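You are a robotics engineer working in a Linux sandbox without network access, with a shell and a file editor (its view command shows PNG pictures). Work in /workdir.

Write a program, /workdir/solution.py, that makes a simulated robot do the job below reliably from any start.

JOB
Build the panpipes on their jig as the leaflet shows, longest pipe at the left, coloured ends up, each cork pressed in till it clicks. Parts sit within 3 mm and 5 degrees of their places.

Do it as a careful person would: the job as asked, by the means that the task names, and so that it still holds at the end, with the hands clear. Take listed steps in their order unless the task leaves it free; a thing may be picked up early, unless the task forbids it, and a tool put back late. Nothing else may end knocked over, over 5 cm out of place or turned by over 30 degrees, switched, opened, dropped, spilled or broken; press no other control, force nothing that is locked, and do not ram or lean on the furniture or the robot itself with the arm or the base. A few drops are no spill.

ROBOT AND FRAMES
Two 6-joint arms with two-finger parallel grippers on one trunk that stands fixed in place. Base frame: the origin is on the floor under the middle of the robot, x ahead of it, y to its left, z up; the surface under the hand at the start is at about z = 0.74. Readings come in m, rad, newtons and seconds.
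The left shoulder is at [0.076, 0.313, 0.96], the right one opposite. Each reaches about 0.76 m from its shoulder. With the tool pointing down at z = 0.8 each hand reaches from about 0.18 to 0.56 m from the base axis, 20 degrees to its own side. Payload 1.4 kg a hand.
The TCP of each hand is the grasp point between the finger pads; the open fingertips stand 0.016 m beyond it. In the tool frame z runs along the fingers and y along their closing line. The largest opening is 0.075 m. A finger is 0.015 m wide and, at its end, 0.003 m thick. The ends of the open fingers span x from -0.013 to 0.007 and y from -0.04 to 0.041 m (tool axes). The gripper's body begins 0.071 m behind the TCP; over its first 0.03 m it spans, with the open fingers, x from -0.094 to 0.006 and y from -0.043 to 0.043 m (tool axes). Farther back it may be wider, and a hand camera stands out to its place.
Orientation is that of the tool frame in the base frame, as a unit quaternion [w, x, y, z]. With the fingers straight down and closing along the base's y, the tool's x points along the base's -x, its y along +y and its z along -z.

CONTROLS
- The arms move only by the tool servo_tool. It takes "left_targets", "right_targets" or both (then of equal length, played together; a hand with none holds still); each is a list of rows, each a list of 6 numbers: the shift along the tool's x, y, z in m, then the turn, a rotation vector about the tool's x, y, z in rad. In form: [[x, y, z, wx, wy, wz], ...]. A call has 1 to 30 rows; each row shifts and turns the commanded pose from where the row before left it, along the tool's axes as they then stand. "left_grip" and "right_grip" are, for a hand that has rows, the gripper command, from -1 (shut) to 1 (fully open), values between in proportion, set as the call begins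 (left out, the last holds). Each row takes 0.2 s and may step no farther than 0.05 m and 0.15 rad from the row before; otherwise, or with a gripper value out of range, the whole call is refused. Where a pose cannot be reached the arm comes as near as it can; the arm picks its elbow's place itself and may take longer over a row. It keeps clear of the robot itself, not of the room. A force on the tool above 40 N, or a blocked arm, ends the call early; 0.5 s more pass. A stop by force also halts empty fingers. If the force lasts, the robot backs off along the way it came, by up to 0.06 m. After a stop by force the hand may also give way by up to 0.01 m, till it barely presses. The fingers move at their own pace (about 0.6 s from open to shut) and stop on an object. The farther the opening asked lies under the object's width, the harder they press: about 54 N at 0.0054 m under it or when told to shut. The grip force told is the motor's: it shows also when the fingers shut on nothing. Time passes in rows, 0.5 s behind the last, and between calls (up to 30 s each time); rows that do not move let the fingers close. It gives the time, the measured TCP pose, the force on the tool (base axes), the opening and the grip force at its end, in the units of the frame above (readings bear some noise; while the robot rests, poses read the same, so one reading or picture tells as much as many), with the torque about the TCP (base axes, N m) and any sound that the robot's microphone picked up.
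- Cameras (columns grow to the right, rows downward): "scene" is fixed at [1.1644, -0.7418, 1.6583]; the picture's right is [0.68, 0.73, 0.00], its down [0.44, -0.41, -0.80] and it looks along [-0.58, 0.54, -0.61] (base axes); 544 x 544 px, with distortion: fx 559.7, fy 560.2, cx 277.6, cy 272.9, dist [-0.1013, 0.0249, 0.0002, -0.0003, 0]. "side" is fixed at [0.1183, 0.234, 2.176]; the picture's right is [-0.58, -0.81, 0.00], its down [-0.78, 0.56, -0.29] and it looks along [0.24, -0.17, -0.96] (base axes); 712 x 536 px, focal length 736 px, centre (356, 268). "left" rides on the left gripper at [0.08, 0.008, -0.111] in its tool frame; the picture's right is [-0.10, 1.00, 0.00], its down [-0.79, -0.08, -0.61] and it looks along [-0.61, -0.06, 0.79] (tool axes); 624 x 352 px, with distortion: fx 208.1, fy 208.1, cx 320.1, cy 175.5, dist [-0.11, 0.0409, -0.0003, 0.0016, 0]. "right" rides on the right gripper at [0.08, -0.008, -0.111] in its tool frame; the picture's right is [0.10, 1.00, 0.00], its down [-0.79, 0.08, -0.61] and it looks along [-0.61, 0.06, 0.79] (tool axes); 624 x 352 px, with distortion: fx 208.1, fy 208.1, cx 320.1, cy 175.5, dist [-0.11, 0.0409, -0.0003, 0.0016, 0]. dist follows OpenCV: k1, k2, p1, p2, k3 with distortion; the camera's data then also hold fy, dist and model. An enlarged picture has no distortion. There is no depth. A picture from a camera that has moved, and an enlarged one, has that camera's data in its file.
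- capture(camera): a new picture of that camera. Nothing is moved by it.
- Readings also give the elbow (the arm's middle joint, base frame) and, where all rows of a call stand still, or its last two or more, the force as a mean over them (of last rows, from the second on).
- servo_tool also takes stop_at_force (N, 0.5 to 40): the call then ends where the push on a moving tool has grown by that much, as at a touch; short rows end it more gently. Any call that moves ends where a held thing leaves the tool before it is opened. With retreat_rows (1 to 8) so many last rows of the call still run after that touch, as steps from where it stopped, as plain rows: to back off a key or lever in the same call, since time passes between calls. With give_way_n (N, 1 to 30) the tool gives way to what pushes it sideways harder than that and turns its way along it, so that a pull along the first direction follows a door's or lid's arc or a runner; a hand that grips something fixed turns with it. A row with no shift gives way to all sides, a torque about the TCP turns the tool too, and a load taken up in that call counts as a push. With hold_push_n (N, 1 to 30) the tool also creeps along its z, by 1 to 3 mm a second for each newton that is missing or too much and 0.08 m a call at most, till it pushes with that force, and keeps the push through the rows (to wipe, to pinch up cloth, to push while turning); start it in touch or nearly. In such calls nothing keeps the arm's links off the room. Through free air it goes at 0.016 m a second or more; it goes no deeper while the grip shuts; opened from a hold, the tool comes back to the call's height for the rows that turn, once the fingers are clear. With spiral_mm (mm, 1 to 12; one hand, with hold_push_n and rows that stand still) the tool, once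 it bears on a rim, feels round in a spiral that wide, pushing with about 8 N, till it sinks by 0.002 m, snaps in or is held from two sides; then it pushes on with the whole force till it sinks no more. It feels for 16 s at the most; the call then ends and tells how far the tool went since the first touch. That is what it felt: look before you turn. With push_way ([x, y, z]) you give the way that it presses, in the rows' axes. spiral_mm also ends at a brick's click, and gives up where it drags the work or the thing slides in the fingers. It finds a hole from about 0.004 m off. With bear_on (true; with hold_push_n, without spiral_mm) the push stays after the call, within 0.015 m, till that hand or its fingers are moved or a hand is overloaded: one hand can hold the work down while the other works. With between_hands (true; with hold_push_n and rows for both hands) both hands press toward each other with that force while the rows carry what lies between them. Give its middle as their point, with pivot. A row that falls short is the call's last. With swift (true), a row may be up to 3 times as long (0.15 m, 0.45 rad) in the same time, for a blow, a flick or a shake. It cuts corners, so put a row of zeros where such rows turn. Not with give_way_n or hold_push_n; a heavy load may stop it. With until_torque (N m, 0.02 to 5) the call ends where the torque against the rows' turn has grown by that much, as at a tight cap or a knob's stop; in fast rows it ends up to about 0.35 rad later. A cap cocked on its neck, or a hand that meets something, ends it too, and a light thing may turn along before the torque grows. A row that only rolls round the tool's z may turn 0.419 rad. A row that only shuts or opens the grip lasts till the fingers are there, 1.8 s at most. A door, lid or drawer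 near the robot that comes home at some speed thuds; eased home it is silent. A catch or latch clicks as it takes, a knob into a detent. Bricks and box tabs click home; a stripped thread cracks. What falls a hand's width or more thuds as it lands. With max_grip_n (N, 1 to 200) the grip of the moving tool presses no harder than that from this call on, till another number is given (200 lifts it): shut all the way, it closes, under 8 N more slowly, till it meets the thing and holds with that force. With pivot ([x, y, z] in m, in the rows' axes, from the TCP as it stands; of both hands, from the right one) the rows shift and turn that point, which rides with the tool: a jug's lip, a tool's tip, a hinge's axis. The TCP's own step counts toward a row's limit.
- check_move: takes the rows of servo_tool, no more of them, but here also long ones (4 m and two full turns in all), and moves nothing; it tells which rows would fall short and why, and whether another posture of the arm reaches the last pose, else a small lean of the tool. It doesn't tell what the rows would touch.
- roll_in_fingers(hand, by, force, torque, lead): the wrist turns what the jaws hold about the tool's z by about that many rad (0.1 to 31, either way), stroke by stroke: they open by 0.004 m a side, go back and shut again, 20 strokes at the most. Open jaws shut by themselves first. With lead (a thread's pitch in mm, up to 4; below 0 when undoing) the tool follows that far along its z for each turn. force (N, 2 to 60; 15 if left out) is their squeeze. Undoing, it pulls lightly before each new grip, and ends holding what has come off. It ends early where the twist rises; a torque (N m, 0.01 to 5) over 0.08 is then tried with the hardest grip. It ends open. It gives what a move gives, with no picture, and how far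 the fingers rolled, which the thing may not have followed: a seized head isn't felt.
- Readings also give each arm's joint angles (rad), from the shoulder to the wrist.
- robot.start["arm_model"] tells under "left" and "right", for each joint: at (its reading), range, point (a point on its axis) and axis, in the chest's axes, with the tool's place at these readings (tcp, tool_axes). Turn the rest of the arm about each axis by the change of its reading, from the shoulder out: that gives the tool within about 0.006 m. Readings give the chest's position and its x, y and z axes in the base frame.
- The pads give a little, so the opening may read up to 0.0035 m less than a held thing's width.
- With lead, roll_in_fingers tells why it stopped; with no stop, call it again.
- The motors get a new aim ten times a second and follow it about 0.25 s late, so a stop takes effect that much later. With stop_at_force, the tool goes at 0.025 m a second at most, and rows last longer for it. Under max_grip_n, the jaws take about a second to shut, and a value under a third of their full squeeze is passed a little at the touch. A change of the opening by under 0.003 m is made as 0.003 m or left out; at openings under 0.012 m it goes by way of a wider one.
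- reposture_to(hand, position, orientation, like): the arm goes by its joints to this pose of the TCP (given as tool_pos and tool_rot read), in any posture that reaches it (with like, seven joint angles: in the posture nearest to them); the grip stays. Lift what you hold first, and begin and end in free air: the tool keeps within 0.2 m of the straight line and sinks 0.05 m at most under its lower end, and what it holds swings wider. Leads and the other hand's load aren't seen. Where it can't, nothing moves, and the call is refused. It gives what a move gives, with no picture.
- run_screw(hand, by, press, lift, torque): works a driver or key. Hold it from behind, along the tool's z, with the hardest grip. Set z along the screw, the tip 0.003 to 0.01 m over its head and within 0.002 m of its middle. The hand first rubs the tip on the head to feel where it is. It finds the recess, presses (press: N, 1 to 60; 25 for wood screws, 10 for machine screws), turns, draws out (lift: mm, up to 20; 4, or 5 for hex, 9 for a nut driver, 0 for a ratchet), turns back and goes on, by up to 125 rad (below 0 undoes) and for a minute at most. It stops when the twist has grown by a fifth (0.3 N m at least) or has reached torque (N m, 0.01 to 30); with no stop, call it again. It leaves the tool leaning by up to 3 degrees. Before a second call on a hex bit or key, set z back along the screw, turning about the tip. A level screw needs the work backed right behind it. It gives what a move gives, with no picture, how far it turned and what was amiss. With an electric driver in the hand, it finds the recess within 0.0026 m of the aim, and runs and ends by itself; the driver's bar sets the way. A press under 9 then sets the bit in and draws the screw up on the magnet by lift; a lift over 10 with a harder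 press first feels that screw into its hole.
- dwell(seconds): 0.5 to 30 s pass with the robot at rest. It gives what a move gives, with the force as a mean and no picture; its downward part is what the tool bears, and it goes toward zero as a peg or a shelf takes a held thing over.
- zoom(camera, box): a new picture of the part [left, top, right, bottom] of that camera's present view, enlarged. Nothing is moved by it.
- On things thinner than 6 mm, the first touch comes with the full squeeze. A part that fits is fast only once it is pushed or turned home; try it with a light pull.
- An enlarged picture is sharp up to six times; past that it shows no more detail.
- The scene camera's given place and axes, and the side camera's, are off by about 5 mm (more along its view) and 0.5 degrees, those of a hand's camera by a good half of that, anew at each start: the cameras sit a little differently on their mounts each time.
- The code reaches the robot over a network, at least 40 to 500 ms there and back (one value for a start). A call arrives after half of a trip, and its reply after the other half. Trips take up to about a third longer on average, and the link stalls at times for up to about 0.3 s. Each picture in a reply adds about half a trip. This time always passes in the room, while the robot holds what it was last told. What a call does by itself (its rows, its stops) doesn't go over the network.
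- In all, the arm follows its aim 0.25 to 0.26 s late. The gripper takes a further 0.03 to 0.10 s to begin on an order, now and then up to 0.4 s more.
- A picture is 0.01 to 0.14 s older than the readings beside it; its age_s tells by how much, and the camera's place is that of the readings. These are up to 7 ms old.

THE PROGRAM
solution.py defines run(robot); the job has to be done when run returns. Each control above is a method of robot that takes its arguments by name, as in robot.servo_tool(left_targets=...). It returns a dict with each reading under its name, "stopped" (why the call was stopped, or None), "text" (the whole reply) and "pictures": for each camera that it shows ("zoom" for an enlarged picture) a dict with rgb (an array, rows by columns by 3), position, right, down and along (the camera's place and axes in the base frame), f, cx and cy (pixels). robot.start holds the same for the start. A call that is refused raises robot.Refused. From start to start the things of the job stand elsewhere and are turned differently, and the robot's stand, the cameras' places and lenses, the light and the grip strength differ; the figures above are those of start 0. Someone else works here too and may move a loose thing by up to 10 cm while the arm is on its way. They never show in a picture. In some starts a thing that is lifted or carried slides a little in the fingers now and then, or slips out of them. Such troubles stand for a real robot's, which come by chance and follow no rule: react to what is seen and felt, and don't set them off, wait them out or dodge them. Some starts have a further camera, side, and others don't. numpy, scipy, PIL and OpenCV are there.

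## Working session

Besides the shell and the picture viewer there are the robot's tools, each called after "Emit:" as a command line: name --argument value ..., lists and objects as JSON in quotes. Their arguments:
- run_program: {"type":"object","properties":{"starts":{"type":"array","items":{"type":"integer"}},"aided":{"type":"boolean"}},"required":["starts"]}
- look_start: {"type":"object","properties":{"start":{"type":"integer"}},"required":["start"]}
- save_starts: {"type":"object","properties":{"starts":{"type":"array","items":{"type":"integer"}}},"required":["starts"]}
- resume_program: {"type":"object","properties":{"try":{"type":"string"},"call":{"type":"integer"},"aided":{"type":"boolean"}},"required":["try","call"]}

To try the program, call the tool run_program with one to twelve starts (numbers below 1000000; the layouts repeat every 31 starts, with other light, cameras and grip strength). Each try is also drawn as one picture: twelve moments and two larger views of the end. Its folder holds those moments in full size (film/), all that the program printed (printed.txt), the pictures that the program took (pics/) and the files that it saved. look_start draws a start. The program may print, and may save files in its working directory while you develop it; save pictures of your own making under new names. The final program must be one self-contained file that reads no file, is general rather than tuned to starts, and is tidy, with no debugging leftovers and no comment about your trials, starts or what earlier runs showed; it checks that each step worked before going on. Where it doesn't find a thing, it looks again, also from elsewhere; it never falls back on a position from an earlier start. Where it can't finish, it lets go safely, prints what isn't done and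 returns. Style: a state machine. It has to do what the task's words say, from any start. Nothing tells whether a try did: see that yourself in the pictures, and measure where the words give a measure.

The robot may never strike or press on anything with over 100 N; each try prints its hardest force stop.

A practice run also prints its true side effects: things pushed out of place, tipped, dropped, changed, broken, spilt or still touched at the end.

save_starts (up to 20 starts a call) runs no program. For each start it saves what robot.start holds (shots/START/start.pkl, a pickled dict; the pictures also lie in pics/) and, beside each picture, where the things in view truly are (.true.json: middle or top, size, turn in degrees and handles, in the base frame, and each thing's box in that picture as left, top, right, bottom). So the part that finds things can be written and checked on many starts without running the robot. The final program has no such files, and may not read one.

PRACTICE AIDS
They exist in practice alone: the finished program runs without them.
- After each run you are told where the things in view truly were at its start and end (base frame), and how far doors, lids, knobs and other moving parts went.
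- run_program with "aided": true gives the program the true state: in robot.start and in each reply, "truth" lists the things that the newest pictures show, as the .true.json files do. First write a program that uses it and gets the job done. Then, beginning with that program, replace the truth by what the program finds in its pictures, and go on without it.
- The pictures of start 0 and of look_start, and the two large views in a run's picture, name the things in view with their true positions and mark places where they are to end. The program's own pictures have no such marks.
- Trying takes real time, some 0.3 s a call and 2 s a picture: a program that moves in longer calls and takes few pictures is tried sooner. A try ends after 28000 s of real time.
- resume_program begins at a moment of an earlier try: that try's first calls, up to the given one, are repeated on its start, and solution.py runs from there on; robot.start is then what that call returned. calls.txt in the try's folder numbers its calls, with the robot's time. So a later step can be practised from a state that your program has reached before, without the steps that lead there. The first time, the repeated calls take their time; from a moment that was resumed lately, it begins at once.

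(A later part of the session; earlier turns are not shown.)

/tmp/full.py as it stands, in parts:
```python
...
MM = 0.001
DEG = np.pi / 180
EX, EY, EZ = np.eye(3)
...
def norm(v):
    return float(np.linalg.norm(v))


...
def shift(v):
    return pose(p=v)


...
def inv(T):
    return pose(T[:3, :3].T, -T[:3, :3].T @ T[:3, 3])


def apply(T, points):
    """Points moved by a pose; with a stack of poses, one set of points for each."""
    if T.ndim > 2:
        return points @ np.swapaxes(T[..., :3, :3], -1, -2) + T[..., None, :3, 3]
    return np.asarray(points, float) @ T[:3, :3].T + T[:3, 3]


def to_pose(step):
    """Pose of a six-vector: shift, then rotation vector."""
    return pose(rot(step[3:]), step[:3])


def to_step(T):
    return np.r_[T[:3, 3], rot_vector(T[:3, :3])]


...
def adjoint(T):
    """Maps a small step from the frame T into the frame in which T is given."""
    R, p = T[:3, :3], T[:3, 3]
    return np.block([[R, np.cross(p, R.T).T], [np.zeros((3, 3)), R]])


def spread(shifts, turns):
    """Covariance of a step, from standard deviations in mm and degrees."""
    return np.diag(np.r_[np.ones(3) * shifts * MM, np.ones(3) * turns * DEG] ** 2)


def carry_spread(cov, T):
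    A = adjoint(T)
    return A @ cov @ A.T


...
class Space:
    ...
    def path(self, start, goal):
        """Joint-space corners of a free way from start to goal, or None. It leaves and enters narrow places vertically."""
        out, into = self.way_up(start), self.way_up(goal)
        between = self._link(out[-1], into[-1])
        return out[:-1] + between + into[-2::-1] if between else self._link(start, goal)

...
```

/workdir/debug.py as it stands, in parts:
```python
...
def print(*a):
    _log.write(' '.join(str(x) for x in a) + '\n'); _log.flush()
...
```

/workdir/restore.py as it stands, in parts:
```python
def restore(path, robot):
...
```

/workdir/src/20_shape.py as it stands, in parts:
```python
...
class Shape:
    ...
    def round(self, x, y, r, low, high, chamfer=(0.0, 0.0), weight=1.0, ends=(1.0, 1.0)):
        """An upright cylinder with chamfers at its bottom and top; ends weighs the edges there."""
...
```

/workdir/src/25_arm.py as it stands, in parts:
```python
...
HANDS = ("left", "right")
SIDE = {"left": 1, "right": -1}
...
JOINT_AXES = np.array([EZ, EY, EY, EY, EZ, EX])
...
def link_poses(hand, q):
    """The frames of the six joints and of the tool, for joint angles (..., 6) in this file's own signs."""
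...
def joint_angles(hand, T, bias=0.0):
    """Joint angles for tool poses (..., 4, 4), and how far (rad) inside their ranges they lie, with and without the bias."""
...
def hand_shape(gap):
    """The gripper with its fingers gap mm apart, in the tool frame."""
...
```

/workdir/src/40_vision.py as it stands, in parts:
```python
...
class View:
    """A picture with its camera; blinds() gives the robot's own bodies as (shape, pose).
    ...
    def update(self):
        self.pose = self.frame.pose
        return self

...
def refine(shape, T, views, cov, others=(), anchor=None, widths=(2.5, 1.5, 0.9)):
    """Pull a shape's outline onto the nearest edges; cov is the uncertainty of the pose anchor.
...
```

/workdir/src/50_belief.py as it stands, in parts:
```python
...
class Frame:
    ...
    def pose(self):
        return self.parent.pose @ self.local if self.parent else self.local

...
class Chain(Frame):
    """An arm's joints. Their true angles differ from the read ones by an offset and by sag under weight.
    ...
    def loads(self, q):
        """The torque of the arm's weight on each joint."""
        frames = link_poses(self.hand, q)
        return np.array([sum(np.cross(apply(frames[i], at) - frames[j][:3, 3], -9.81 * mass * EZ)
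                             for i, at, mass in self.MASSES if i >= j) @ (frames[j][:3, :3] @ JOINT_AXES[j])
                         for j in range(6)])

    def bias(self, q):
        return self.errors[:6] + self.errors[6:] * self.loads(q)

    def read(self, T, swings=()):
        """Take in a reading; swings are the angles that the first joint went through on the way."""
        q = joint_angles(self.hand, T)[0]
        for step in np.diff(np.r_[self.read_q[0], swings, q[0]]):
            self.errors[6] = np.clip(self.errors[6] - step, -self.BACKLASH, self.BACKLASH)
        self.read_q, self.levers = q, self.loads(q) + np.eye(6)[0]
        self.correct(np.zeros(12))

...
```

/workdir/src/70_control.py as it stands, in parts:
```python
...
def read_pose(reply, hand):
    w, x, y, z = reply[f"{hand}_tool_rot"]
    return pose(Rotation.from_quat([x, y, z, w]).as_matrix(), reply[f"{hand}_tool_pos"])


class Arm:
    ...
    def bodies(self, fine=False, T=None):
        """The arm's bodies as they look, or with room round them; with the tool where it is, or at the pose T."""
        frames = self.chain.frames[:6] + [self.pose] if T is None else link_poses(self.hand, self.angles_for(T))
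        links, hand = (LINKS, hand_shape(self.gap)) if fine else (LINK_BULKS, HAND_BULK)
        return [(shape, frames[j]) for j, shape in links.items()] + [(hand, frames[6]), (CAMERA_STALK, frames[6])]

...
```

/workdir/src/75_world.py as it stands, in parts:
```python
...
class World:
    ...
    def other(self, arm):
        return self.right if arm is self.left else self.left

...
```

```bash
cd /workdir && cat runs/042_start138/pics/494_zoom.json; echo; sed -n 1,124p src/10_math.py | grep -n "^def " ; sed -n '/^def spread/,/^$/p;/^def to_step/,/^$/p;/^def to_pose/,/^$/p;/^def adjoint/,/^$/p;/^def carry_spread/,/^$/p' src/10_math.py; head -c 1500 kinfit.py
```

```text
{"position": [0.4689, -0.0528, 0.9409], "right": [-0.9819, -0.0972, -0.1628], "down": [-0.1717, 0.0923, 0.9808], "along": [-0.0803, 0.9909, -0.1073], "f": 464.8, "cx": 189.4, "cy": 421.0, "age_s": 0.095}
21:def unit(v):
26:def norm(v):
30:def rot(vector):
34:def rot_vector(R):
38:def rot_between(a, b):
44:def pose(R=np.eye(3), p=(0, 0, 0)):
50:def spins(axis, angles):
57:def flat_pose(x, y, z, yaw):
61:def shift(v):
65:def raised(T, height):
69:def upward(*heights):
73:def inv(T):
77:def apply(T, points):
84:def to_pose(step):
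89:def to_step(T):
93:def blend(A, B, share):
98:def adjoint(T):
104:def spread(shifts, turns):
109:def carry_spread(cov, T):
114:def level_spread(cov, T):
119:def yaw_of(v):
123:def angle_between(a, b):
def to_pose(step):
    """Pose of a six-vector: shift, then rotation vector."""
    return pose(rot(step[3:]), step[:3])

def to_step(T):
    return np.r_[T[:3, 3], rot_vector(T[:3, :3])]

def adjoint(T):
    """Maps a small step from the frame T into the frame in which T is given."""
    R, p = T[:3, :3], T[:3, 3]
    return np.block([[R, np.cross(p, R.T).T], [np.zeros((3, 3)), R]])

def spread(shifts, turns):
    """Covariance of a step, from standard deviations in mm and degrees."""
    return np.diag(np.r_[np.ones(3) * shifts * MM, np.ones(3) * turns * DEG] ** 2)

def carry_spread(cov, T):
    A = adjoint(T)
    return A @ cov @ A.T

from ba import *
data=pickle.load(open('v/d2.pkl','rb'))
J0=flat_pose(0.456,0.084,0.74,0)
def feats(h,q,dq):
    fr=link_poses(h,q); tool=fr[-1]; cols={}
    masses=[(1,[0,0,0.13],1.4),(2,[0.12,0,0.05],1.0),(3,[0.07,0,0.04],0.45),(4,[0.03,0,0],0.4),(5,[0.08,0,0],0.75)]
    for j in range(6):
        A=adjoint(inv(tool)@fr[j]); ax=A[:,3:]@JOINT_AXES[j]
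        cols[f'off{j}']=(ax,1.5*DEG)
        tq=sum(np.cross(apply(fr[i],c)-fr[j][:3,3],[0,0,-9.81*m]) for i,c,m in masses if i>=j)
        tl=fr[j][:3,:3].T@tq; tau=tl@JOINT_AXES[j]
        if j>0: cols[f'grav{j}']=(ax*tau,0.3*DEG if j<3 else 1*DEG)
        if j>0: cols[f'gsgn{j}']=(ax*np.tanh(tau/0.05),0.3*DEG)
        cols[f'gain{j}']=(ax*q[j],0.5*DEG)
        cols[f'sin{j}']=(ax*np.sin(2*q[j]),0.2*DEG); cols[f'cos{j}']=(ax*np.cos(2*q[j]),0.2*DEG)
        cols[f'back{j}']=(ax*np.sign(dq[j]),0.3*DEG)
        for k in range(6): cols[f'geo{j}_{k}']=(A[:,k],1*MM if k<3 else 0.3*DEG)
        cols[f'flex{j}']=(A[:,3:]@(tl-tau*JOINT_AXES[j]),0.2*DEG)
    for k in range(6): cols[f'eye{k}']=(adjoint(shift([0.08,0,-0.111]))[:,k],4*MM if k<3 else 1*DEG)
    A=adjoint(inv(tool)@J0)
    for k,sd in ((0,5*MM),(1,5*MM),(2,1*MM),(5,0.5*DEG)): cols[f'jig{k}']=(A[:,k],sd)
    return cols
def go(groups,show=False):
  out=[]
  for run in ('007_start31','007_start0','007_start62'):
    for h in HANDS:
        D=[d for d in data if d['run']==run and d['log']['cam']==h]
        if len(D)<20: continue
        prev=None; rows=[]
        for d in D:
 
```

```bash
cd /workdir && cat > t14.py <<'E'
# collect camera-vs-jig fits at checkpoints
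import sys,glob,pickle,re,json,os
exec(''.join(open(f).read() for f in sorted(glob.glob('src/[0-9]*.py')))); exec(open('restore.py').read())
import functools
new_band=functools.lru_cache(None)(new_band); new_pipe=functools.lru_cache(None)(new_pipe); new_cork=functools.lru_cache(None)(new_cork)
for run in sys.argv[1:]:
    out=[]; done=set()
    pics=sorted(int(os.path.basename(f).split('_')[0]) for f in glob.glob(f'{run}/pics/*_zoom.json'))
    for ck in sorted(glob.glob(f'{run}/ck*.pkl')):
        n=int(ck[-8:-4]); job=restore(ck,object()); w=job.world
        if not w.jig.known: continue
        for k in [p for p in pics if n-7<=p<=n+1 and p not in done]:
            js=json.load(open(f'{run}/pics/{k:03d}_zoom.json'))
            for arm in w.arms:
                nominal=arm.read@shift([0.08,0.008*SIDE[arm.hand],-0.111])
                if norm(nominal[:3,3]-js['position'])>0.0006: continue
                js['rgb']=cv2.imread(f'{run}/pics/{k:03d}_zoom.png')[:,:,::-1]
                view=View(js,arm.camera,lambda: [(hand_shape(arm.gap), arm.pose)] + w.other(arm).bodies(fine=True)).update()
                info=np.zeros((6,6)); vec=np.zeros(6); seen=0
                for t in [w.jig]+[p for p in w.pipes if p.placed]:
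                    wide=carry_spread(spread(1.5,0.7),shift((t.shape.low+t.shape.high)/2))
                    fit=refine(t.shape,t.pose,[view],wide,w.bodies(t))
                    if fit.share<0.78 or fit.seen<30: continue
                    H=np.linalg.inv(fit.cov)-np.linalg.inv(wide); b=np.linalg.inv(fit.cov)@to_step(inv(t.pose)@fit.pose)
                    blur=carry_spread(spread(0.15,0.1) if t is w.jig else spread(0.25,0.2),shift((t.shape.low+t.shape.high)/2))
                    G=np.linalg.inv(np.eye(6)+H@blur); H,b=G@H,G@b
                    A=adjoint(inv(t.pose)@w.jig.pose); info+=A.T@H@A; vec+=A.T@b; seen+=fit.seen
                if seen>60:
                    done.add(k); out.append(dict(n=k-1,hand=arm.hand,q=arm.chain.read_q,back=arm.chain.errors[6],rel=inv(view.pose)@w.jig.pose,info=(info+info.T)/2,vec=vec,seen=seen,jig=w.jig.pose,mount=arm.camera.local,errors=arm.chain.errors.copy(),load=arm.load.name if arm.load else None,state=job.state,aim=joint_angles(arm.hand,arm.aim)[0]))
    pickle.dump(out,open(f'v/kin_{os.path.basename(run)}.pkl','wb')); print(run,len(out),flush=True)
E
time python3 t14.py runs/042_start138
```

```text
runs/042_start138 0
real	0m1.368s
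user	0m1.360s
sys	0m0.077s
```

```bash
cd /workdir && cat > /tmp/a.py <<'E'
import sys,glob,pickle,re,json,os
exec(''.join(open(f).read() for f in sorted(glob.glob('src/[0-9]*.py')))); exec(open('restore.py').read())
job=restore('runs/042_start138/ck0494.pkl',object()); w=job.world
for arm in w.arms: print((inv(read_pose(arm.reply,arm.hand))@arm.lens.pose)[:3,3], arm.camera.local[:3,3],(arm.read@shift([0.08,0.008*SIDE[arm.hand],-0.111]))[:3,3], arm.chain.errors/DEG)
for k in (494,495): print(json.load(open(f'runs/042_start138/pics/{k}_zoom.json')))
E
python3 /tmp/a.py
```

```text
[-0.05835818  0.02674591 -0.16837051] [ 0.08242555  0.00856004 -0.11029559] [0.23352716 0.10147468 0.95742863] [-1.19069637e+00 -1.11845284e+00  8.00352498e-01 -1.33306070e+00
 -9.43697206e-01 -3.86880579e+00  1.15631235e-01  7.50588430e-02
 -1.02002890e-01  3.26576762e-01  8.00873001e-01 -3.66620515e-20]
[-0.14064188 -0.43717701 -0.43559117] [ 0.0821742  -0.00669291 -0.11125342] [0.45047411 0.0783372  1.10105868] [-2.07722726e+00 -2.67948346e-01 -7.98719014e-01  2.91264225e+00
 -5.59109094e-01  1.82499383e+00 -1.24193995e-01  8.00512803e-02
  1.27818016e-01  1.11681327e+00  1.00390305e+00  1.40616653e-19]
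{'position': [0.4689, -0.0528, 0.9409], 'right': [-0.9819, -0.0972, -0.1628], 'down': [-0.1717, 0.0923, 0.9808], 'along': [-0.0803, 0.9909, -0.1073], 'f': 464.8, 'cx': 189.4, 'cy': 421.0, 'age_s': 0.095}
{'position': [0.4488, 0.3045, 1.1101], 'right': [0.8822, -0.338, 0.3279], 'down': [-0.4291, -0.2901, 0.8554], 'along': [-0.194, -0.8954, -0.4009], 'f': 576.2, 'cx': 359.1, 'cy': 524.9, 'age_s': 0.104}
```

```bash
cd /workdir && python3 - <<'E'
s=open('t14.py').read()
s=s.replace("    for ck in sorted","    zooms=[int(l.split()[0]) for l in open(f'{run}/calls.txt') if l.rstrip().endswith('zoom')]; assert len(zooms)==len(pics),(len(zooms),len(pics)); number=dict(zip(pics,zooms))\n    for ck in sorted")
s=s.replace("if n-7<=p<=n+1 and","if n-7<=number[p]<=n and").replace("n=k-1,","n=number[k],")
s=s.replace("nominal=arm.read@shift([0.08,0.008*SIDE[arm.hand],-0.111])","nominal=arm.read@shift([0.08,0.008*SIDE[arm.hand],-0.111])").replace(">0.0006",">0.0012")
open('t14.py','w').write(s)
E
time python3 t14.py runs/042_start138
```

```text
runs/042_start138 77
real	0m11.098s
user	0m14.191s
sys	0m0.457s
```

```bash
cd /workdir && (OMP_NUM_THREADS=1 python3 t14.py runs/041_* runs/039_* > /tmp/k1.txt 2>&1 &  OMP_NUM_THREADS=1 python3 t14.py runs/042_start1[12]* runs/040_* > /tmp/k2.txt 2>&1; wait); cat /tmp/k1.txt /tmp/k2.txt | tr '\n' ' ' | cut -c1-1500
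cat > t15.py <<'E'
import sys,glob,pickle
exec(''.join(open(f).read() for f in sorted(glob.glob('src/[0-5]*.py'))))
np.set_printoptions(precision=2,suppress=True,linewidth=220)
def feats(d,J0,M0):
    h,q=d['hand'],d['q']; fr=link_poses(h,q); cam=fr[6]@M0; cols={}
    B=adjoint(inv(J0))
    for j in range(6):
        A=-adjoint(inv(J0)@fr[j]); ax=A[:,3:]@JOINT_AXES[j]
        cols[f'off{j}']=(ax,[1,1,1,2.5,2.5,2][j]*DEG)
        tq=sum(np.cross(apply(fr[i],c)-fr[j][:3,3],[0,0,-9.81*m]) for i,c,m in Chain.MASSES if i>=j)
        tl=fr[j][:3,:3].T@tq; tau=tl@JOINT_AXES[j]
        if 0<j<5: cols[f'grav{j}']=(ax*tau,[0,.2,.3,.7,.7][j]*DEG); cols[f'gsgn{j}']=(ax*np.tanh(tau/0.03),0.5*DEG)
        cols[f'gain{j}']=(ax*q[j],1*DEG)
        cols[f'ecc{j}s']=(ax*np.sin(q[j]),1*DEG); cols[f'ecc{j}c']=(ax*np.cos(q[j]),1*DEG)
        cols[f'two{j}s']=(ax*np.sin(2*q[j]),0.3*DEG); cols[f'two{j}c']=(ax*np.cos(2*q[j]),0.3*DEG)
        cols[f'lag{j}']=(ax*(d['aim'][j]-q[j]),0.5)
        for k in range(6): cols[f'{"len" if k<3 else "skew"}{j}_{k%3}']=(A[:,k],1.5*MM if k<3 else 0.5*DEG)
        cols[f'flex{j}']=(A[:,3:]@(tl-tau*JOINT_AXES[j]),0.3*DEG)
        if j==5:
            g=fr[5][:3,:3].T@-EZ; cols['roll_y']=(ax*g[1],0.5*DEG); cols['roll_z']=(ax*g[2],0.5*DEG)
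    for k in range(6): cols[f'eye{k}']=(-adjoint(inv(J0)@cam)[:,k],3*MM if k<3 else 0.4*DEG)
    for k,sd in enumerate([10*MM,10*MM,1*MM,.1*DEG,.1*DEG,2*DEG]): cols[f'jig{k}']=(np.eye(6)[k],sd)
    return cols
SETS=[]
for f in sorted(glob.glob('v/kin_*.pkl')):
    data=pickle.load(open(f,'rb'))
    for h in HANDS:
        D=[d for d in data if d['hand']==h]
        if len(D)<12: continue
        J0,M0,E0=D[-1]['jig'],D[-1]['mount'],D[-1]['errors']
        rows=[];ys=[];last=None;meta=[]
        for d in D:
            if last is not None and np.abs(d['q']-last).max()<0.15: continue
            last=d['q']
            c=Chain(h,link_poses(h,d['q'])[6]); bias=E0[:6]+E0[6:]*c.loads(d['q']); bias[0]+=d['back']
            q=d['q']+bias; F=feats(dict(d,q=q,aim=d['aim']+bias),J0,M0); tool=link_poses(h,q)[6]
            pred=inv(tool@M0)@J0
            C=np.linalg.inv(d['info']+np.linalg.inv(spread(50,20)))
            y=to_step(inv(pred)@d['rel']@to_pose(C@d['vec']))
            y=y+sum(F[f'off{j}'][0]*E0[j] for j in range(6))+sum(F[f'grav{j}'][0]*E0[6+j] for j in range(1,5))
            e=to_step(inv(pose(M0[:3,:3],[0.08,0.008*SIDE[h],-0.111]))@M0); y=y+sum(F[f'eye{k}'][0]*e[k] for k in range(6))
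            W=np.linalg.inv(np.linalg.cholesky(C+carry_spread(spread(0.5,0.15),inv(J0)@tool)))
            rows.append(W@np.array([v*s for v,s in F.values()]).T); ys.append(W@y); meta.append((d['n'],d['q'],np.linalg.inv(W),adjoint(inv(tool)@J0)))
        SETS.append((f[6:-4],h,np.vstack(rows),np.concatenate(ys),meta)); NAMES=list(F); SD=np.array([s for v,s in F.values()])
BASE=('off','grav','eye','jig')
def solve(X,y,groups):
    k=[i for i,n in enumerate(NAMES) if n.startswith(tuple(groups))]; A=X[:,k]; H=A.T@A+np.eye(len(k)); b=np.linalg.solve(H,A.T@y)
    return k,b,y-A@b,y@y-b@H@b+np.linalg.slogdet(H)[1]
def ev(groups): return np.array([solve(X,y,groups)[3] for _,_,X,y,_ in SETS])
if __name__=='__main__':
    print(len(SETS),sum(len(s[3]) for s in SETS)); groups=list(BASE)
    cands=sorted({n.rstrip('sc') if n[:3] in('ecc','two') else n for n in NAMES if not n.startswith(BASE)})
    for _ in range(8):
        base=ev(groups).sum(); r=sorted((ev(groups+[c]).sum()-base,c) for c in cands)
        print(f'{base:.0f}',' '.join(f'{c}:{v:.0f}' for v,c in r[:7])); groups.append(r[0][1])
    B=np.array([solve(X,y,groups)[1] for _,_,X,y,_ in SETS]); k=solve(*SETS[0][2:4],groups)[0]; left=np.array([s[1]=='left' for s in SETS])
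    for i,j in enumerate(k):
        u=MM if NAMES[j][:3]=='len' or NAMES[j] in('eye0','eye1','eye2') else DEG
        if NAMES[j][:3]!='jig': v=B[:,i]*SD[j]/u; print(NAMES[j],f'L {v[left].mean():.2f} R {v[~left].mean():.2f} sd {v.std():.2f}')
E
python3 t15.py
```

```text
runs/041_start109 67 runs/041_start110 66 runs/041_start111 71 runs/041_start112 76 runs/041_start113 69 runs/041_start114 60 runs/041_start115 69 runs/041_start116 65 runs/039_start100 49 runs/039_start93 63 runs/039_start94 72 runs/039_start95 63 runs/039_start96 89 runs/039_start97 53 runs/039_start98 63 runs/039_start99 67 runs/042_start117 67 runs/042_start118 68 runs/042_start119 61 runs/042_start120 58 runs/042_start121 57 runs/042_start122 64 runs/042_start123 59 runs/040_start101 62 runs/040_start102 63 runs/040_start103 65 runs/040_start104 72 runs/040_start105 57 runs/040_start106 66 runs/040_start107 86 runs/040_start108 62 
63 6630
16357 skew1_2:-171 len1_2:-166 len0_0:-90 len2_0:-58 len0_2:-54 two2:-40 flex4:-39
16186 len1_2:-169 len0_0:-83 len2_0:-60 len0_2:-50 ecc1:-41 flex4:-32 two2:-32
16017 len2_0:-79 ecc1:-74 len0_2:-47 two1:-46 len2_2:-36 flex4:-32 gsgn3:-21
15938 len0_2:-49 ecc1:-46 flex4:-31 two1:-29 gsgn3:-20 flex5:-17 len4_1:-14
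15889 ecc1:-47 two1:-32 gsgn3:-23 flex4:-21 len4_1:-15 two2:-13 flex5:-10
15842 len4_1:-23 flex4:-21 len0_0:-18 gsgn3:-17 flex5:-10 flex1:-7 len3_0:-4
15819 flex4:-33 flex5:-20 flex1:-18 len0_0:-18 gsgn3:-13 flex3:-12 len3_0:-4
15786 len0_0:-16 gsgn3:-16 flex2:-6 len3_0:-5 flex1:-3 skew4_0:-1 skew5_0:-1
off0 L -0.06 R -0.13 sd 0.65
len0_0 L -0.21 R 0.30 sd 0.97
len0_2 L 1.03 R 0.89 sd 0.77
off1 L -0.04 R -0.31 sd 0.52
grav1 L 0.04 R 0.10 sd 0.07
ecc1s L -0.08 R -0.48 sd 0.66
ecc1c L -0.21 R -0.33 sd 0.48
len1_2 L -0.39 R -0.31 sd 1.22
skew1_2 L 0.04 R -0.26 sd 0.25
off2 L 0.36 R 0.32 sd 0.55
grav2 L -0.04 R -0.03 sd 0.08
len2_0 L -0.25 R 0.53 sd 0.95
off3 L -0.29 R 0.71 sd 2.44
grav3 L 0.21 R 0.32 sd 0.16
off4 L -0.28 R -0.14 sd 1.31
grav4 L 0.32 R 0.35 sd 0.34
len4_1 L -0.69 R 0.79 sd 0.93
flex4 L -0.06 R -0.19 sd 0.18
off5 L -0.07 R 0.31 sd 2.27
eye0 L -0.46 R 0.07 sd 1.73
eye1 L 1.13 R -0.13 sd 1.96
eye2 L -0.84 R -0.99 sd 2.97
eye3 L 0.01 R 0.08 sd 0.12
eye4 L -0.04 R -0.01 sd 0.10
eye5 L -0.01 R 0.01 sd 0.09
```

```bash
cd /workdir && cat > t16.py <<'E'
from t15 import *
np.set_printoptions(precision=1,suppress=True,linewidth=220)
want=sys.argv[1:]
for name,h,X,y,meta in SETS:
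    k,b,r,_=solve(X,y,BASE); v=dict(zip([NAMES[i] for i in k],b*SD[k]))
    if name+h[0] in want:
        print(name,h,'batch',np.array([v[f'off{j}'] for j in range(6)])/DEG,np.round(np.array([v[f'grav{j}'] for j in range(1,5)])/DEG,2).tolist(),np.array([v[f'eye{j}'] for j in range(3)])/MM,'rms',np.sqrt((r**2).mean()).round(2),'chi',[(m[0],int((x**2).sum())) for m,x in zip(meta,r.reshape(-1,6)) if (x**2).sum()>20])
        last=None
        for d in pickle.load(open(f'v/kin_{name}.pkl','rb')):
            e=d['errors']/DEG
            if d['hand']==h and (last is None or np.abs((e-last)*np.r_[np.ones(6),0,3,3,2,1,1]).max()>0.3): last=e; print('    ',d['n'],d['state'],e[:6],np.round(e[7:11],2).tolist(),(d['mount'][:3,3]-[0.08,0.008*SIDE[h],-0.111])/MM,d['jig'][:3,3]/MM)
E
python3 t16.py 042_start138r 041_start112r 041_start112l 041_start113r 041_start114r 041_start114l
```

```text
041_start112 left batch [ 0.8  1.7 -1.4  7.1  1.3 -2. ] [-0.06, 0.02, -0.05, -0.08] [ 0.6 -2.9  7. ] rms 2.36 chi [(41, 35), (232, 23), (272, 22), (382, 242), (439, 73), (538, 21), (575, 20)]
     41 insert [-0.2  1.4 -0.1  6.3  1.8 -3.7] [-0.0, -0.14, -0.74, -0.71] [-0.4  0.6  4.8] [451.   91.4 739.9]
     103 choose [ 0.2  1.7 -3.1  6.6  1.6 -3.4] [-0.02, 0.29, -0.69, 0.29] [-0.4  0.6  4.8] [449.7  91.1 740. ]
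     182 choose [ 1.1  0.8 -2.5  6.1  1.9 -2.8] [0.03, 0.31, 0.15, -1.93] [-0.4  1.   5.3] [447.5  92.6 740. ]
     200 insert [ 1.2  0.8 -2.1  6.2  1.8 -2.5] [0.04, 0.24, 0.06, -1.98] [-0.4  1.   5.3] [447.1  93.2 740. ]
     272 carry [ 1.4  0.7 -1.9  6.1  1.8 -2.3] [0.05, 0.2, 0.26, -1.99] [-0.4  1.   5.3] [446.4  93.9 739.9]
     348 insert [ 1.5  0.8 -2.   6.4  1.7 -2.3] [0.03, 0.22, 0.03, -1.95] [-0.4  0.9  5.4] [446.3  94.1 739.9]
     401 choose [ 1.4  1.3 -2.3  6.8  1.8 -2.3] [0.01, 0.18, -0.15, -1.97] [-0.4  0.9  5.4] [447.2  93.4 739.8]
     538 insert [ 1.6  1.2 -2.3  6.7  1.7 -2. ] [0.01, 0.21, -0.07, -1.53] [-0.4  0.9  5.4] [447.3  95.  739.9]
     678 insert [ 1.8  1.4 -2.4  6.9  1.6 -1.8] [-0.0, 0.23, -0.19, -0.91] [-0.4  0.9  5.4] [446.5  96.2 740.1]
     742 insert [ 1.8  1.3 -2.1  6.9  1.6 -1.8] [0.0, 0.19, -0.1, -0.86] [-0.4  0.9  5.5] [446.   96.7 740.1]
041_start112 right batch [ 0.9 -0.5  0.5 -0.9  0.6  4.6] [0.05, -0.01, 0.29, 0.29] [ 0.5 -1.2 -2.6] rms 0.91 chi []
     4 choose [-0.5 -0.1 -0.1 -0.3  1.1  1.6] [-0.01, -0.06, -0.02, 0.01] [ 2.7 -0.7 -1.4] [452.9  89.2 739.9]
     20 choose [ 0.9 -0.4 -1.  -0.6  0.3  4.3] [0.02, 0.15, 0.55, 0.76] [ 2.7 -0.7 -1.4] [453.2  91.2 739.8]
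     42 insert [ 1.1 -0.9 -1.5 -1.   0.3  4.1] [0.03, 0.35, 0.7, 0.86] [ 2.7 -0.8 -1.5] [451.   91.4 739.9]
     98 choose [ 1.1 -1.2 -1.7 -1.2  0.3  4. ] [0.04, 0.45, 0.7, 0.92] [ 2.7 -1.  -1.5] [449.7  91.1 740. ]
     122 insert [ 1.1 -1.4  0.4 -1.6  0.3  4.1] [0.04, 0.12, 1.01, 0.95] [ 2.7 -0.9 -1.7] [449.6  90.9 739.9]
     163 insert [ 1.4 -1.4  0.7 -1.6  0.4  4.1] [0.05, 0.09, 1.0, 1.14] [ 2.9 -1.  -1.6] [447.9  92.3 740. ]
     383 insert [ 1.5 -1.4  0.2 -1.6  0.6  4.2] [0.08, 0.17, 0.94, 0.94] [ 3.4 -1.  -2.1] [446.7  94.2 739.8]
     522 choose [ 1.6 -1.3  0.2 -1.3  0.4  4.4] [0.06, 0.15, 0.84, 0.79] [ 3.6 -1.  -1.5] [447.3  94.7 739.9]
     606 carry [ 1.7 -1.2  0.1 -1.1  0.4  4.4] [0.06, 0.13, 0.73, 0.49] [ 3.8 -0.9 -1.7] [447.1  95.4 740. ]
     643 insert [ 1.8 -1.4  0.2 -0.9  0.4  4.4] [0.08, 0.11, 0.57, 0.6] [ 3.8 -0.7 -1.7] [446.8  95.9 740. ]
041_start113 right batch [-1.3 -0.3 -1.2  6.5  0.4 -3.4] [0.1, -0.0, 0.22, -0.19] [ 1.9 -0.7 -0.3] rms 2.49 chi [(4, 90), (14, 26), (32, 47), (278, 23), (428, 36), (516, 79), (537, 53), (575, 56), (616, 246), (650, 98), (792, 37), (899, 42)]
     4 choose [-0.9  1.5 -0.3  4.1  0.1 -2.2] [0.24, -0.16, 0.29, 0.0] [ 0.6  1.1 -3.5] [452.1  22.6 740. ]
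     14 choose [-1.6  0.6 -0.2  4.9  0.2 -2.6] [0.11, -0.04, 0.09, -0.38] [ 0.6  1.  -3.5] [450.4  13.8 740. ]
     32 insert [-2.9 -0.5 -0.3  6.7  0.7 -3.7] [0.07, 0.17, -1.97, -0.15] [ 1.   1.4 -3.3] [449.6  12.4 740. ]
     74 choose [-2.8 -0.6 -0.6  6.6  0.6 -3.6] [0.07, 0.28, -2.16, -0.18] [ 0.9  1.5 -3.3] [450.5  12.  739.9]
     91 insert [-3.  -0.4  0.7  5.7  0.5 -3.4] [0.06, 0.05, -1.08, 0.38] [ 0.9  1.4 -3.3] [452.2  10.7 740. ]
     127 insert [-3.   0.   0.7  5.8  0.6 -3.8] [0.05, -0.08, -0.71, -0.21] [ 0.9  1.5 -3.2] [452.6  12.  740. ]
     203 insert [-3.   0.2  0.9  6.   0.7 -3.9] [0.05, -0.15, -0.75, -0.56] [ 0.9  1.5 -3.1] [452.2  12.3 740. ]
     242 insert [-2.9  0.1 -0.5  5.2  0.6 -3.9] [0.05, 0.13, 0.04, -0.52] [ 1.2  1.5 -3.3] [451.9  12.8 740. ]
     320 insert [-2.8 -0.1 -0.4  5.1  0.6 -4. ] [0.07, 0.12, 0.07, -0.14] [ 1.2  1.7 -3.4] [451.9  13.2 740. ]
     616 choose [-2.6  0.2 -0.9  5.7  0.3 -3.9] [0.07, 0.11, -0.11, -0.47] [ 1.4  1.7 -3.5] [452.1  14.6 739.9]
     674 insert [-2.5  0.3 -1.3  5.9  0.3 -4. ] [0.07, 0.11, -0.04, -0.3] [ 1.4  1.8 -3.5] [452.7  15.7 739.9]
041_start114 left batch [-0.1  0.2  0.3  0.  -2.   1.3] [-0.0, -0.07, 0.07, 0.0] [-0.2  0.9 -1.8] rms 0.88 chi []
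     27 insert [-0.2 -0.9 -0.2 -0.2 -2.   0.8] [0.04, 0.1, 0.11, 1.24] [ 0.7  0.  -0.9] [457.1  71.  740.1]
     159 choose [ 0.5 -0.5 -0.2 -0.2 -1.9  0.9] [0.03, 0.07, 0.2, 0.68] [ 1.  -0.1 -1. ] [460.6  77.4 740. ]
     214 insert [ 0.1 -0.5 -0.2 -0.2 -2.   1. ] [0.03, 0.06, 0.14, 0.75] [ 1.  -0.2 -1.1] [458.8  74.3 740. ]
     459 insert [-0.3 -0.4 -0.2 -0.1 -1.9  0.9] [0.03, 0.01, 0.32, 0.71] [ 1.  -0.3 -1.1] [457.5  72.  740. ]
041_start114 right batch [-0.3 -0.3  0.   1.8 -1.7 -2.4] [0.05, 0.03, 0.32, 0.49] [-1.8 -1.8 -6.3] rms 1.05 chi [(179, 30)]
     4 choose [ 0.3  0.3  0.   1.1 -2.2 -1.7] [0.04, 0.01, 0.08, -0.02] [ 4.8 -2.7 -3.9] [459.4  73.6 740. ]
     11 choose [ 0.4  0.4 -0.2  1.8 -2.5 -1.6] [0.07, -0.09, 0.12, -0.02] [ 4.7 -2.7 -3.9] [460.4  72.4 740. ]
     68 insert [ 0.5  2.7 -0.5  4.2 -1.7 -2.5] [-0.0, -0.56, -1.02, -0.23] [ 4.9 -2.3 -3.6] [460.5  76.4 740.1]
     87 choose [ 0.3  3.  -0.1  4.  -1.4 -2.7] [-0.02, -0.64, -0.97, -0.12] [ 4.8 -2.4 -3.7] [461.6  78.4 740. ]
     140 insert [ 0.1  2.4  0.5  4.  -1.4 -2.7] [0.0, -0.67, -1.0, -0.4] [ 4.8 -2.3 -3.7] [460.6  77.2 740. ]
     179 insert [-0.1  2.1  2.   3.1 -1.4 -2.9] [0.0, -0.87, -0.36, -0.37] [ 4.6 -2.5 -3.8] [460.5  76.4 740. ]
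     215 insert [-0.2  0.8  3.2  3.  -1.5 -3. ] [0.07, -0.9, -0.63, -0.25] [ 4.6 -2.3 -4. ] [458.8  74.3 740. ]
     248 insert [-0.2  0.5  2.3  2.6 -1.4 -3. ] [0.1, -0.73, -0.38, -0.3] [ 4.5 -2.2 -4.2] [458.9  74.4 740. ]
     284 insert [-0.4  0.4  1.   2.4 -1.3 -3.1] [0.11, -0.49, -0.07, 0.07] [ 4.9 -2.4 -4.1] [459.7  74.5 740. ]
     302 choose [-0.4  0.4  0.7  2.3 -1.3 -3. ] [0.09, -0.4, 0.0, 0.14] [ 4.9 -2.4 -4.1] [459.6  74.2 740. ]
     320 insert [-0.4  0.3  0.4  2.2 -1.5 -3. ] [0.08, -0.31, 0.1, -0.16] [ 4.9 -2.5 -4. ] [458.9  73.7 739.9]
     354 insert [-0.4 -0.1  0.5  2.3 -1.5 -2.9] [0.09, -0.29, 0.13, 0.4] [ 5.  -2.4 -3.9] [458.2  72.9 740. ]
     458 insert [-0.4 -0.  -0.3  2.1 -1.6 -2.6] [0.06, -0.11, 0.41, 0.46] [ 5.2 -2.5 -4. ] [457.5  72.  740. ]
     544 choose [-0.4 -0.4 -0.   2.1 -1.7 -2.5] [0.08, -0.11, 0.38, 0.56] [ 5.5 -2.6 -4.1] [456.9  70.9 740. ]
042_start138 right batch [-1.  -0.2  0.   4.1 -0.5  2.5] [0.06, -0.01, 0.32, 0.87] [ 1.6 -1.3 -0.7] rms 1.27 chi [(516, 112)]
     4 choose [-1.5  0.6  0.1  1.8 -0.8  1.6] [0.1, 0.07, 0.13, -0.01] [ 1.6  1.  -0.1] [461.6  75.7 740. ]
     14 choose [-1.3  0.9 -0.3  2.9 -1.1  2.5] [-0.06, 0.0, 0.79, 0.57] [ 1.6  1.2 -0.1] [458.4  71.4 740. ]
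     32 insert [-1.5  1.  -0.8  2.7 -1.1  2.1] [-0.06, 0.12, 0.92, 0.45] [ 1.6  1.  -0. ] [458.4  69.9 740.1]
     72 insert [-1.9  0.7 -0.1  2.7 -0.9  2. ] [-0.02, -0.01, 1.19, 0.68] [ 1.8  0.7 -0.1] [458.6  67.8 740.1]
     123 choose [-2.   0.7  0.3  2.7 -0.7  2. ] [-0.02, -0.08, 1.16, 0.82] [ 1.9  1.  -0. ] [458.8  67.6 740.1]
     141 insert [-2.1  0.5 -0.1  2.8 -0.7  2. ] [-0.0, 0.02, 1.05, 0.86] [ 1.8  0.9 -0.1] [458.7  67.  740.1]
     240 carry [-2.  -0.1 -0.7  2.6 -0.5  1.9] [0.07, 0.15, 1.05, 1.0] [ 2.   1.1 -0. ] [458.3  66.9 740.1]
     243 insert [-2.1 -0.2 -0.3  2.6 -0.5  1.9] [0.07, 0.1, 1.05, 1.18] [ 2.   1.2 -0.1] [458.2  66.8 740. ]
     516 insert [-2.1 -0.3 -0.8  2.7 -0.5  1.8] [0.08, 0.13, 1.22, 1.08] [ 2.3  1.3 -0.4] [458.5  66.1 739.9]
     567 insert [-2.  -0.2 -0.8  3.1 -0.7  2. ] [0.08, 0.12, 1.02, 0.93] [ 2.4  1.2 -0.5] [458.3  66.8 739.9]
     631 insert [-1.9 -0.2 -0.9  3.4 -0.7  2. ] [0.07, 0.13, 0.87, 1.0] [ 2.5  1.3 -0.5] [457.7  67.1 739.9]
```

```bash
cd /workdir && cat > t17.py <<'E'
from t15 import *
cands=sorted({n.rstrip('sc') if n[:3] in('ecc','two') else n for n in NAMES if not n.startswith(BASE)})
R=sorted(((np.sqrt((solve(X,y,BASE)[2]**2).mean()),i) for i,(n,h,X,y,m) in enumerate(SETS)),reverse=True)
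print(np.array([r for r,i in R]))
for r,i in R[:8]:
    name,h,X,y,meta=SETS[i]; groups=list(BASE); out=[]
    for _ in range(3):
        base=solve(X,y,groups)[3]; c=sorted((solve(X,y,groups+[c])[3]-base,c) for c in cands); out.append(' '.join(f'{n}:{v:.0f}' for v,n in c[:3])); groups.append(c[0][1])
    k,b,res,_=solve(X,y,BASE)
    print(name,h,len(meta),round(r,2),' | '.join(out))
    for m,x in zip(meta,res.reshape(-1,6)):
        if (x**2).sum()>50: e=m[3]@m[2]@x; print('     ',m[0],np.round(m[1]/DEG),int((x**2).sum()),e[:3]/MM,e[3:]/DEG)
E
python3 t17.py
```

```text
[2.49 2.36 1.51 1.39 1.34 1.33 1.28 1.27 1.26 1.26 1.23 1.23 1.21 1.19 1.19 1.18 1.18 1.18 1.18 1.17 1.17 1.14 1.14 1.13 1.11 1.11 1.11 1.1  1.09 1.09 1.08 1.08 1.07 1.06 1.05 1.04 1.02 1.02 1.02 1.02 0.99 0.97 0.97
 0.97 0.97 0.93 0.92 0.92 0.91 0.91 0.91 0.88 0.88 0.88 0.87 0.87 0.86 0.82 0.81 0.8  0.78 0.78 0.76]
041_start113 right 29 2.49 ecc2:-184 gain2:-145 two2:-123 | skew1_2:-115 skew1_0:-110 len1_2:-97 | len1_2:-98 two2:-58 gain1:-47
      4 [ 36. -12.  93.  76. -10.  22.] 90 [ 8.58 -2.68 -7.56] [ 0.69 -0.64  0.16]
      516 [ 35.  36.  62.  54.  28. -46.] 79 [ 1.    4.51 -1.78] [-0.24 -0.19 -0.15]
      537 [ 38.   8. 119. -19.  37. -38.] 53 [-3.48  1.95 -0.75] [0.21 0.01 0.41]
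      575 [ 32.  48.  48.  60.  52. -65.] 56 [-0.69 -3.19 -2.84] [-0.59  0.87 -0.38]
      616 [ 32.  55.  33.  68.  53. -66.] 246 [-0.48 -7.51 -4.99] [-0.35  0.38 -0.53]
      650 [ 39.  51.  34.  68.  22. -43.] 98 [ 0.45 -5.03 -1.76] [ 0.26 -0.39 -0.1 ]
041_start112 left 16 2.36 two2:-102 ecc2:-96 len1_2:-77 | len1_2:-37 lag0:-33 gain0:-28 | lag0:-33 gain0:-17 skew1_0:-16
      382 [-42.  60.  37.  77.  -2.  69.] 242 [ 1.69  7.55 -0.28] [-0.24 -0.22  0.78]
      439 [-20.   8.  84.  65. -24.  89.] 73 [ 4.08 -2.95 -4.43] [-0.2  -0.77 -0.16]
040_start107 right 35 1.51 lag3:-25 skew1_2:-17 lag1:-13 | skew1_2:-20 lag0:-11 gain3:-8 | lag0:-7 gain3:-7 len1_2:-5
      336 [ 29.  28. 101.   4.  42. -39.] 131 [ 9.48 -0.46 -3.41] [-0.79 -1.61  0.38]
      689 [ 43.  18. 136. -13.  22. -31.] 56 [ 4.31 -2.23 -4.51] [-0.94 -0.31 -0.3 ]
039_start97 left 8 1.39 two5:-9 ecc5:-5 skew0_0:-3 | len4_1:-4 len3_0:-1 two3:-1 | skew3_0:-1 len3_0:-1 len3_2:-1
041_start111 left 16 1.34 skew0_0:-5 len0_2:-3 lag0:-2 | gain3:-10 two3:-9 ecc3:-9 | len0_2:-0 len2_2:-0 two1:-0
042_start120 left 11 1.33 roll_y:-4 roll_z:-3 len0_2:-1 | roll_z:-1 gain1:-1 two4:-0 | len3_0:-0 flex4:-0 two4:-0
041_start111 right 25 1.28 ecc1:-26 gain1:-23 two1:-22 | len0_0:-12 two0:-12 ecc0:-11 | len3_0:-5 two2:-4 gsgn4:-3
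042_start138 right 27 1.27 two4:-4 skew1_2:-3 flex2:-3 | skew1_2:-4 two2:-2 lag5:-1 | len4_1:-2 two2:-1 lag5:-1
      516 [ 63.  47.  91.   1. -19.   7.] 112 [ 2.37  2.24 -6.67] [0.   1.62 1.02]
```

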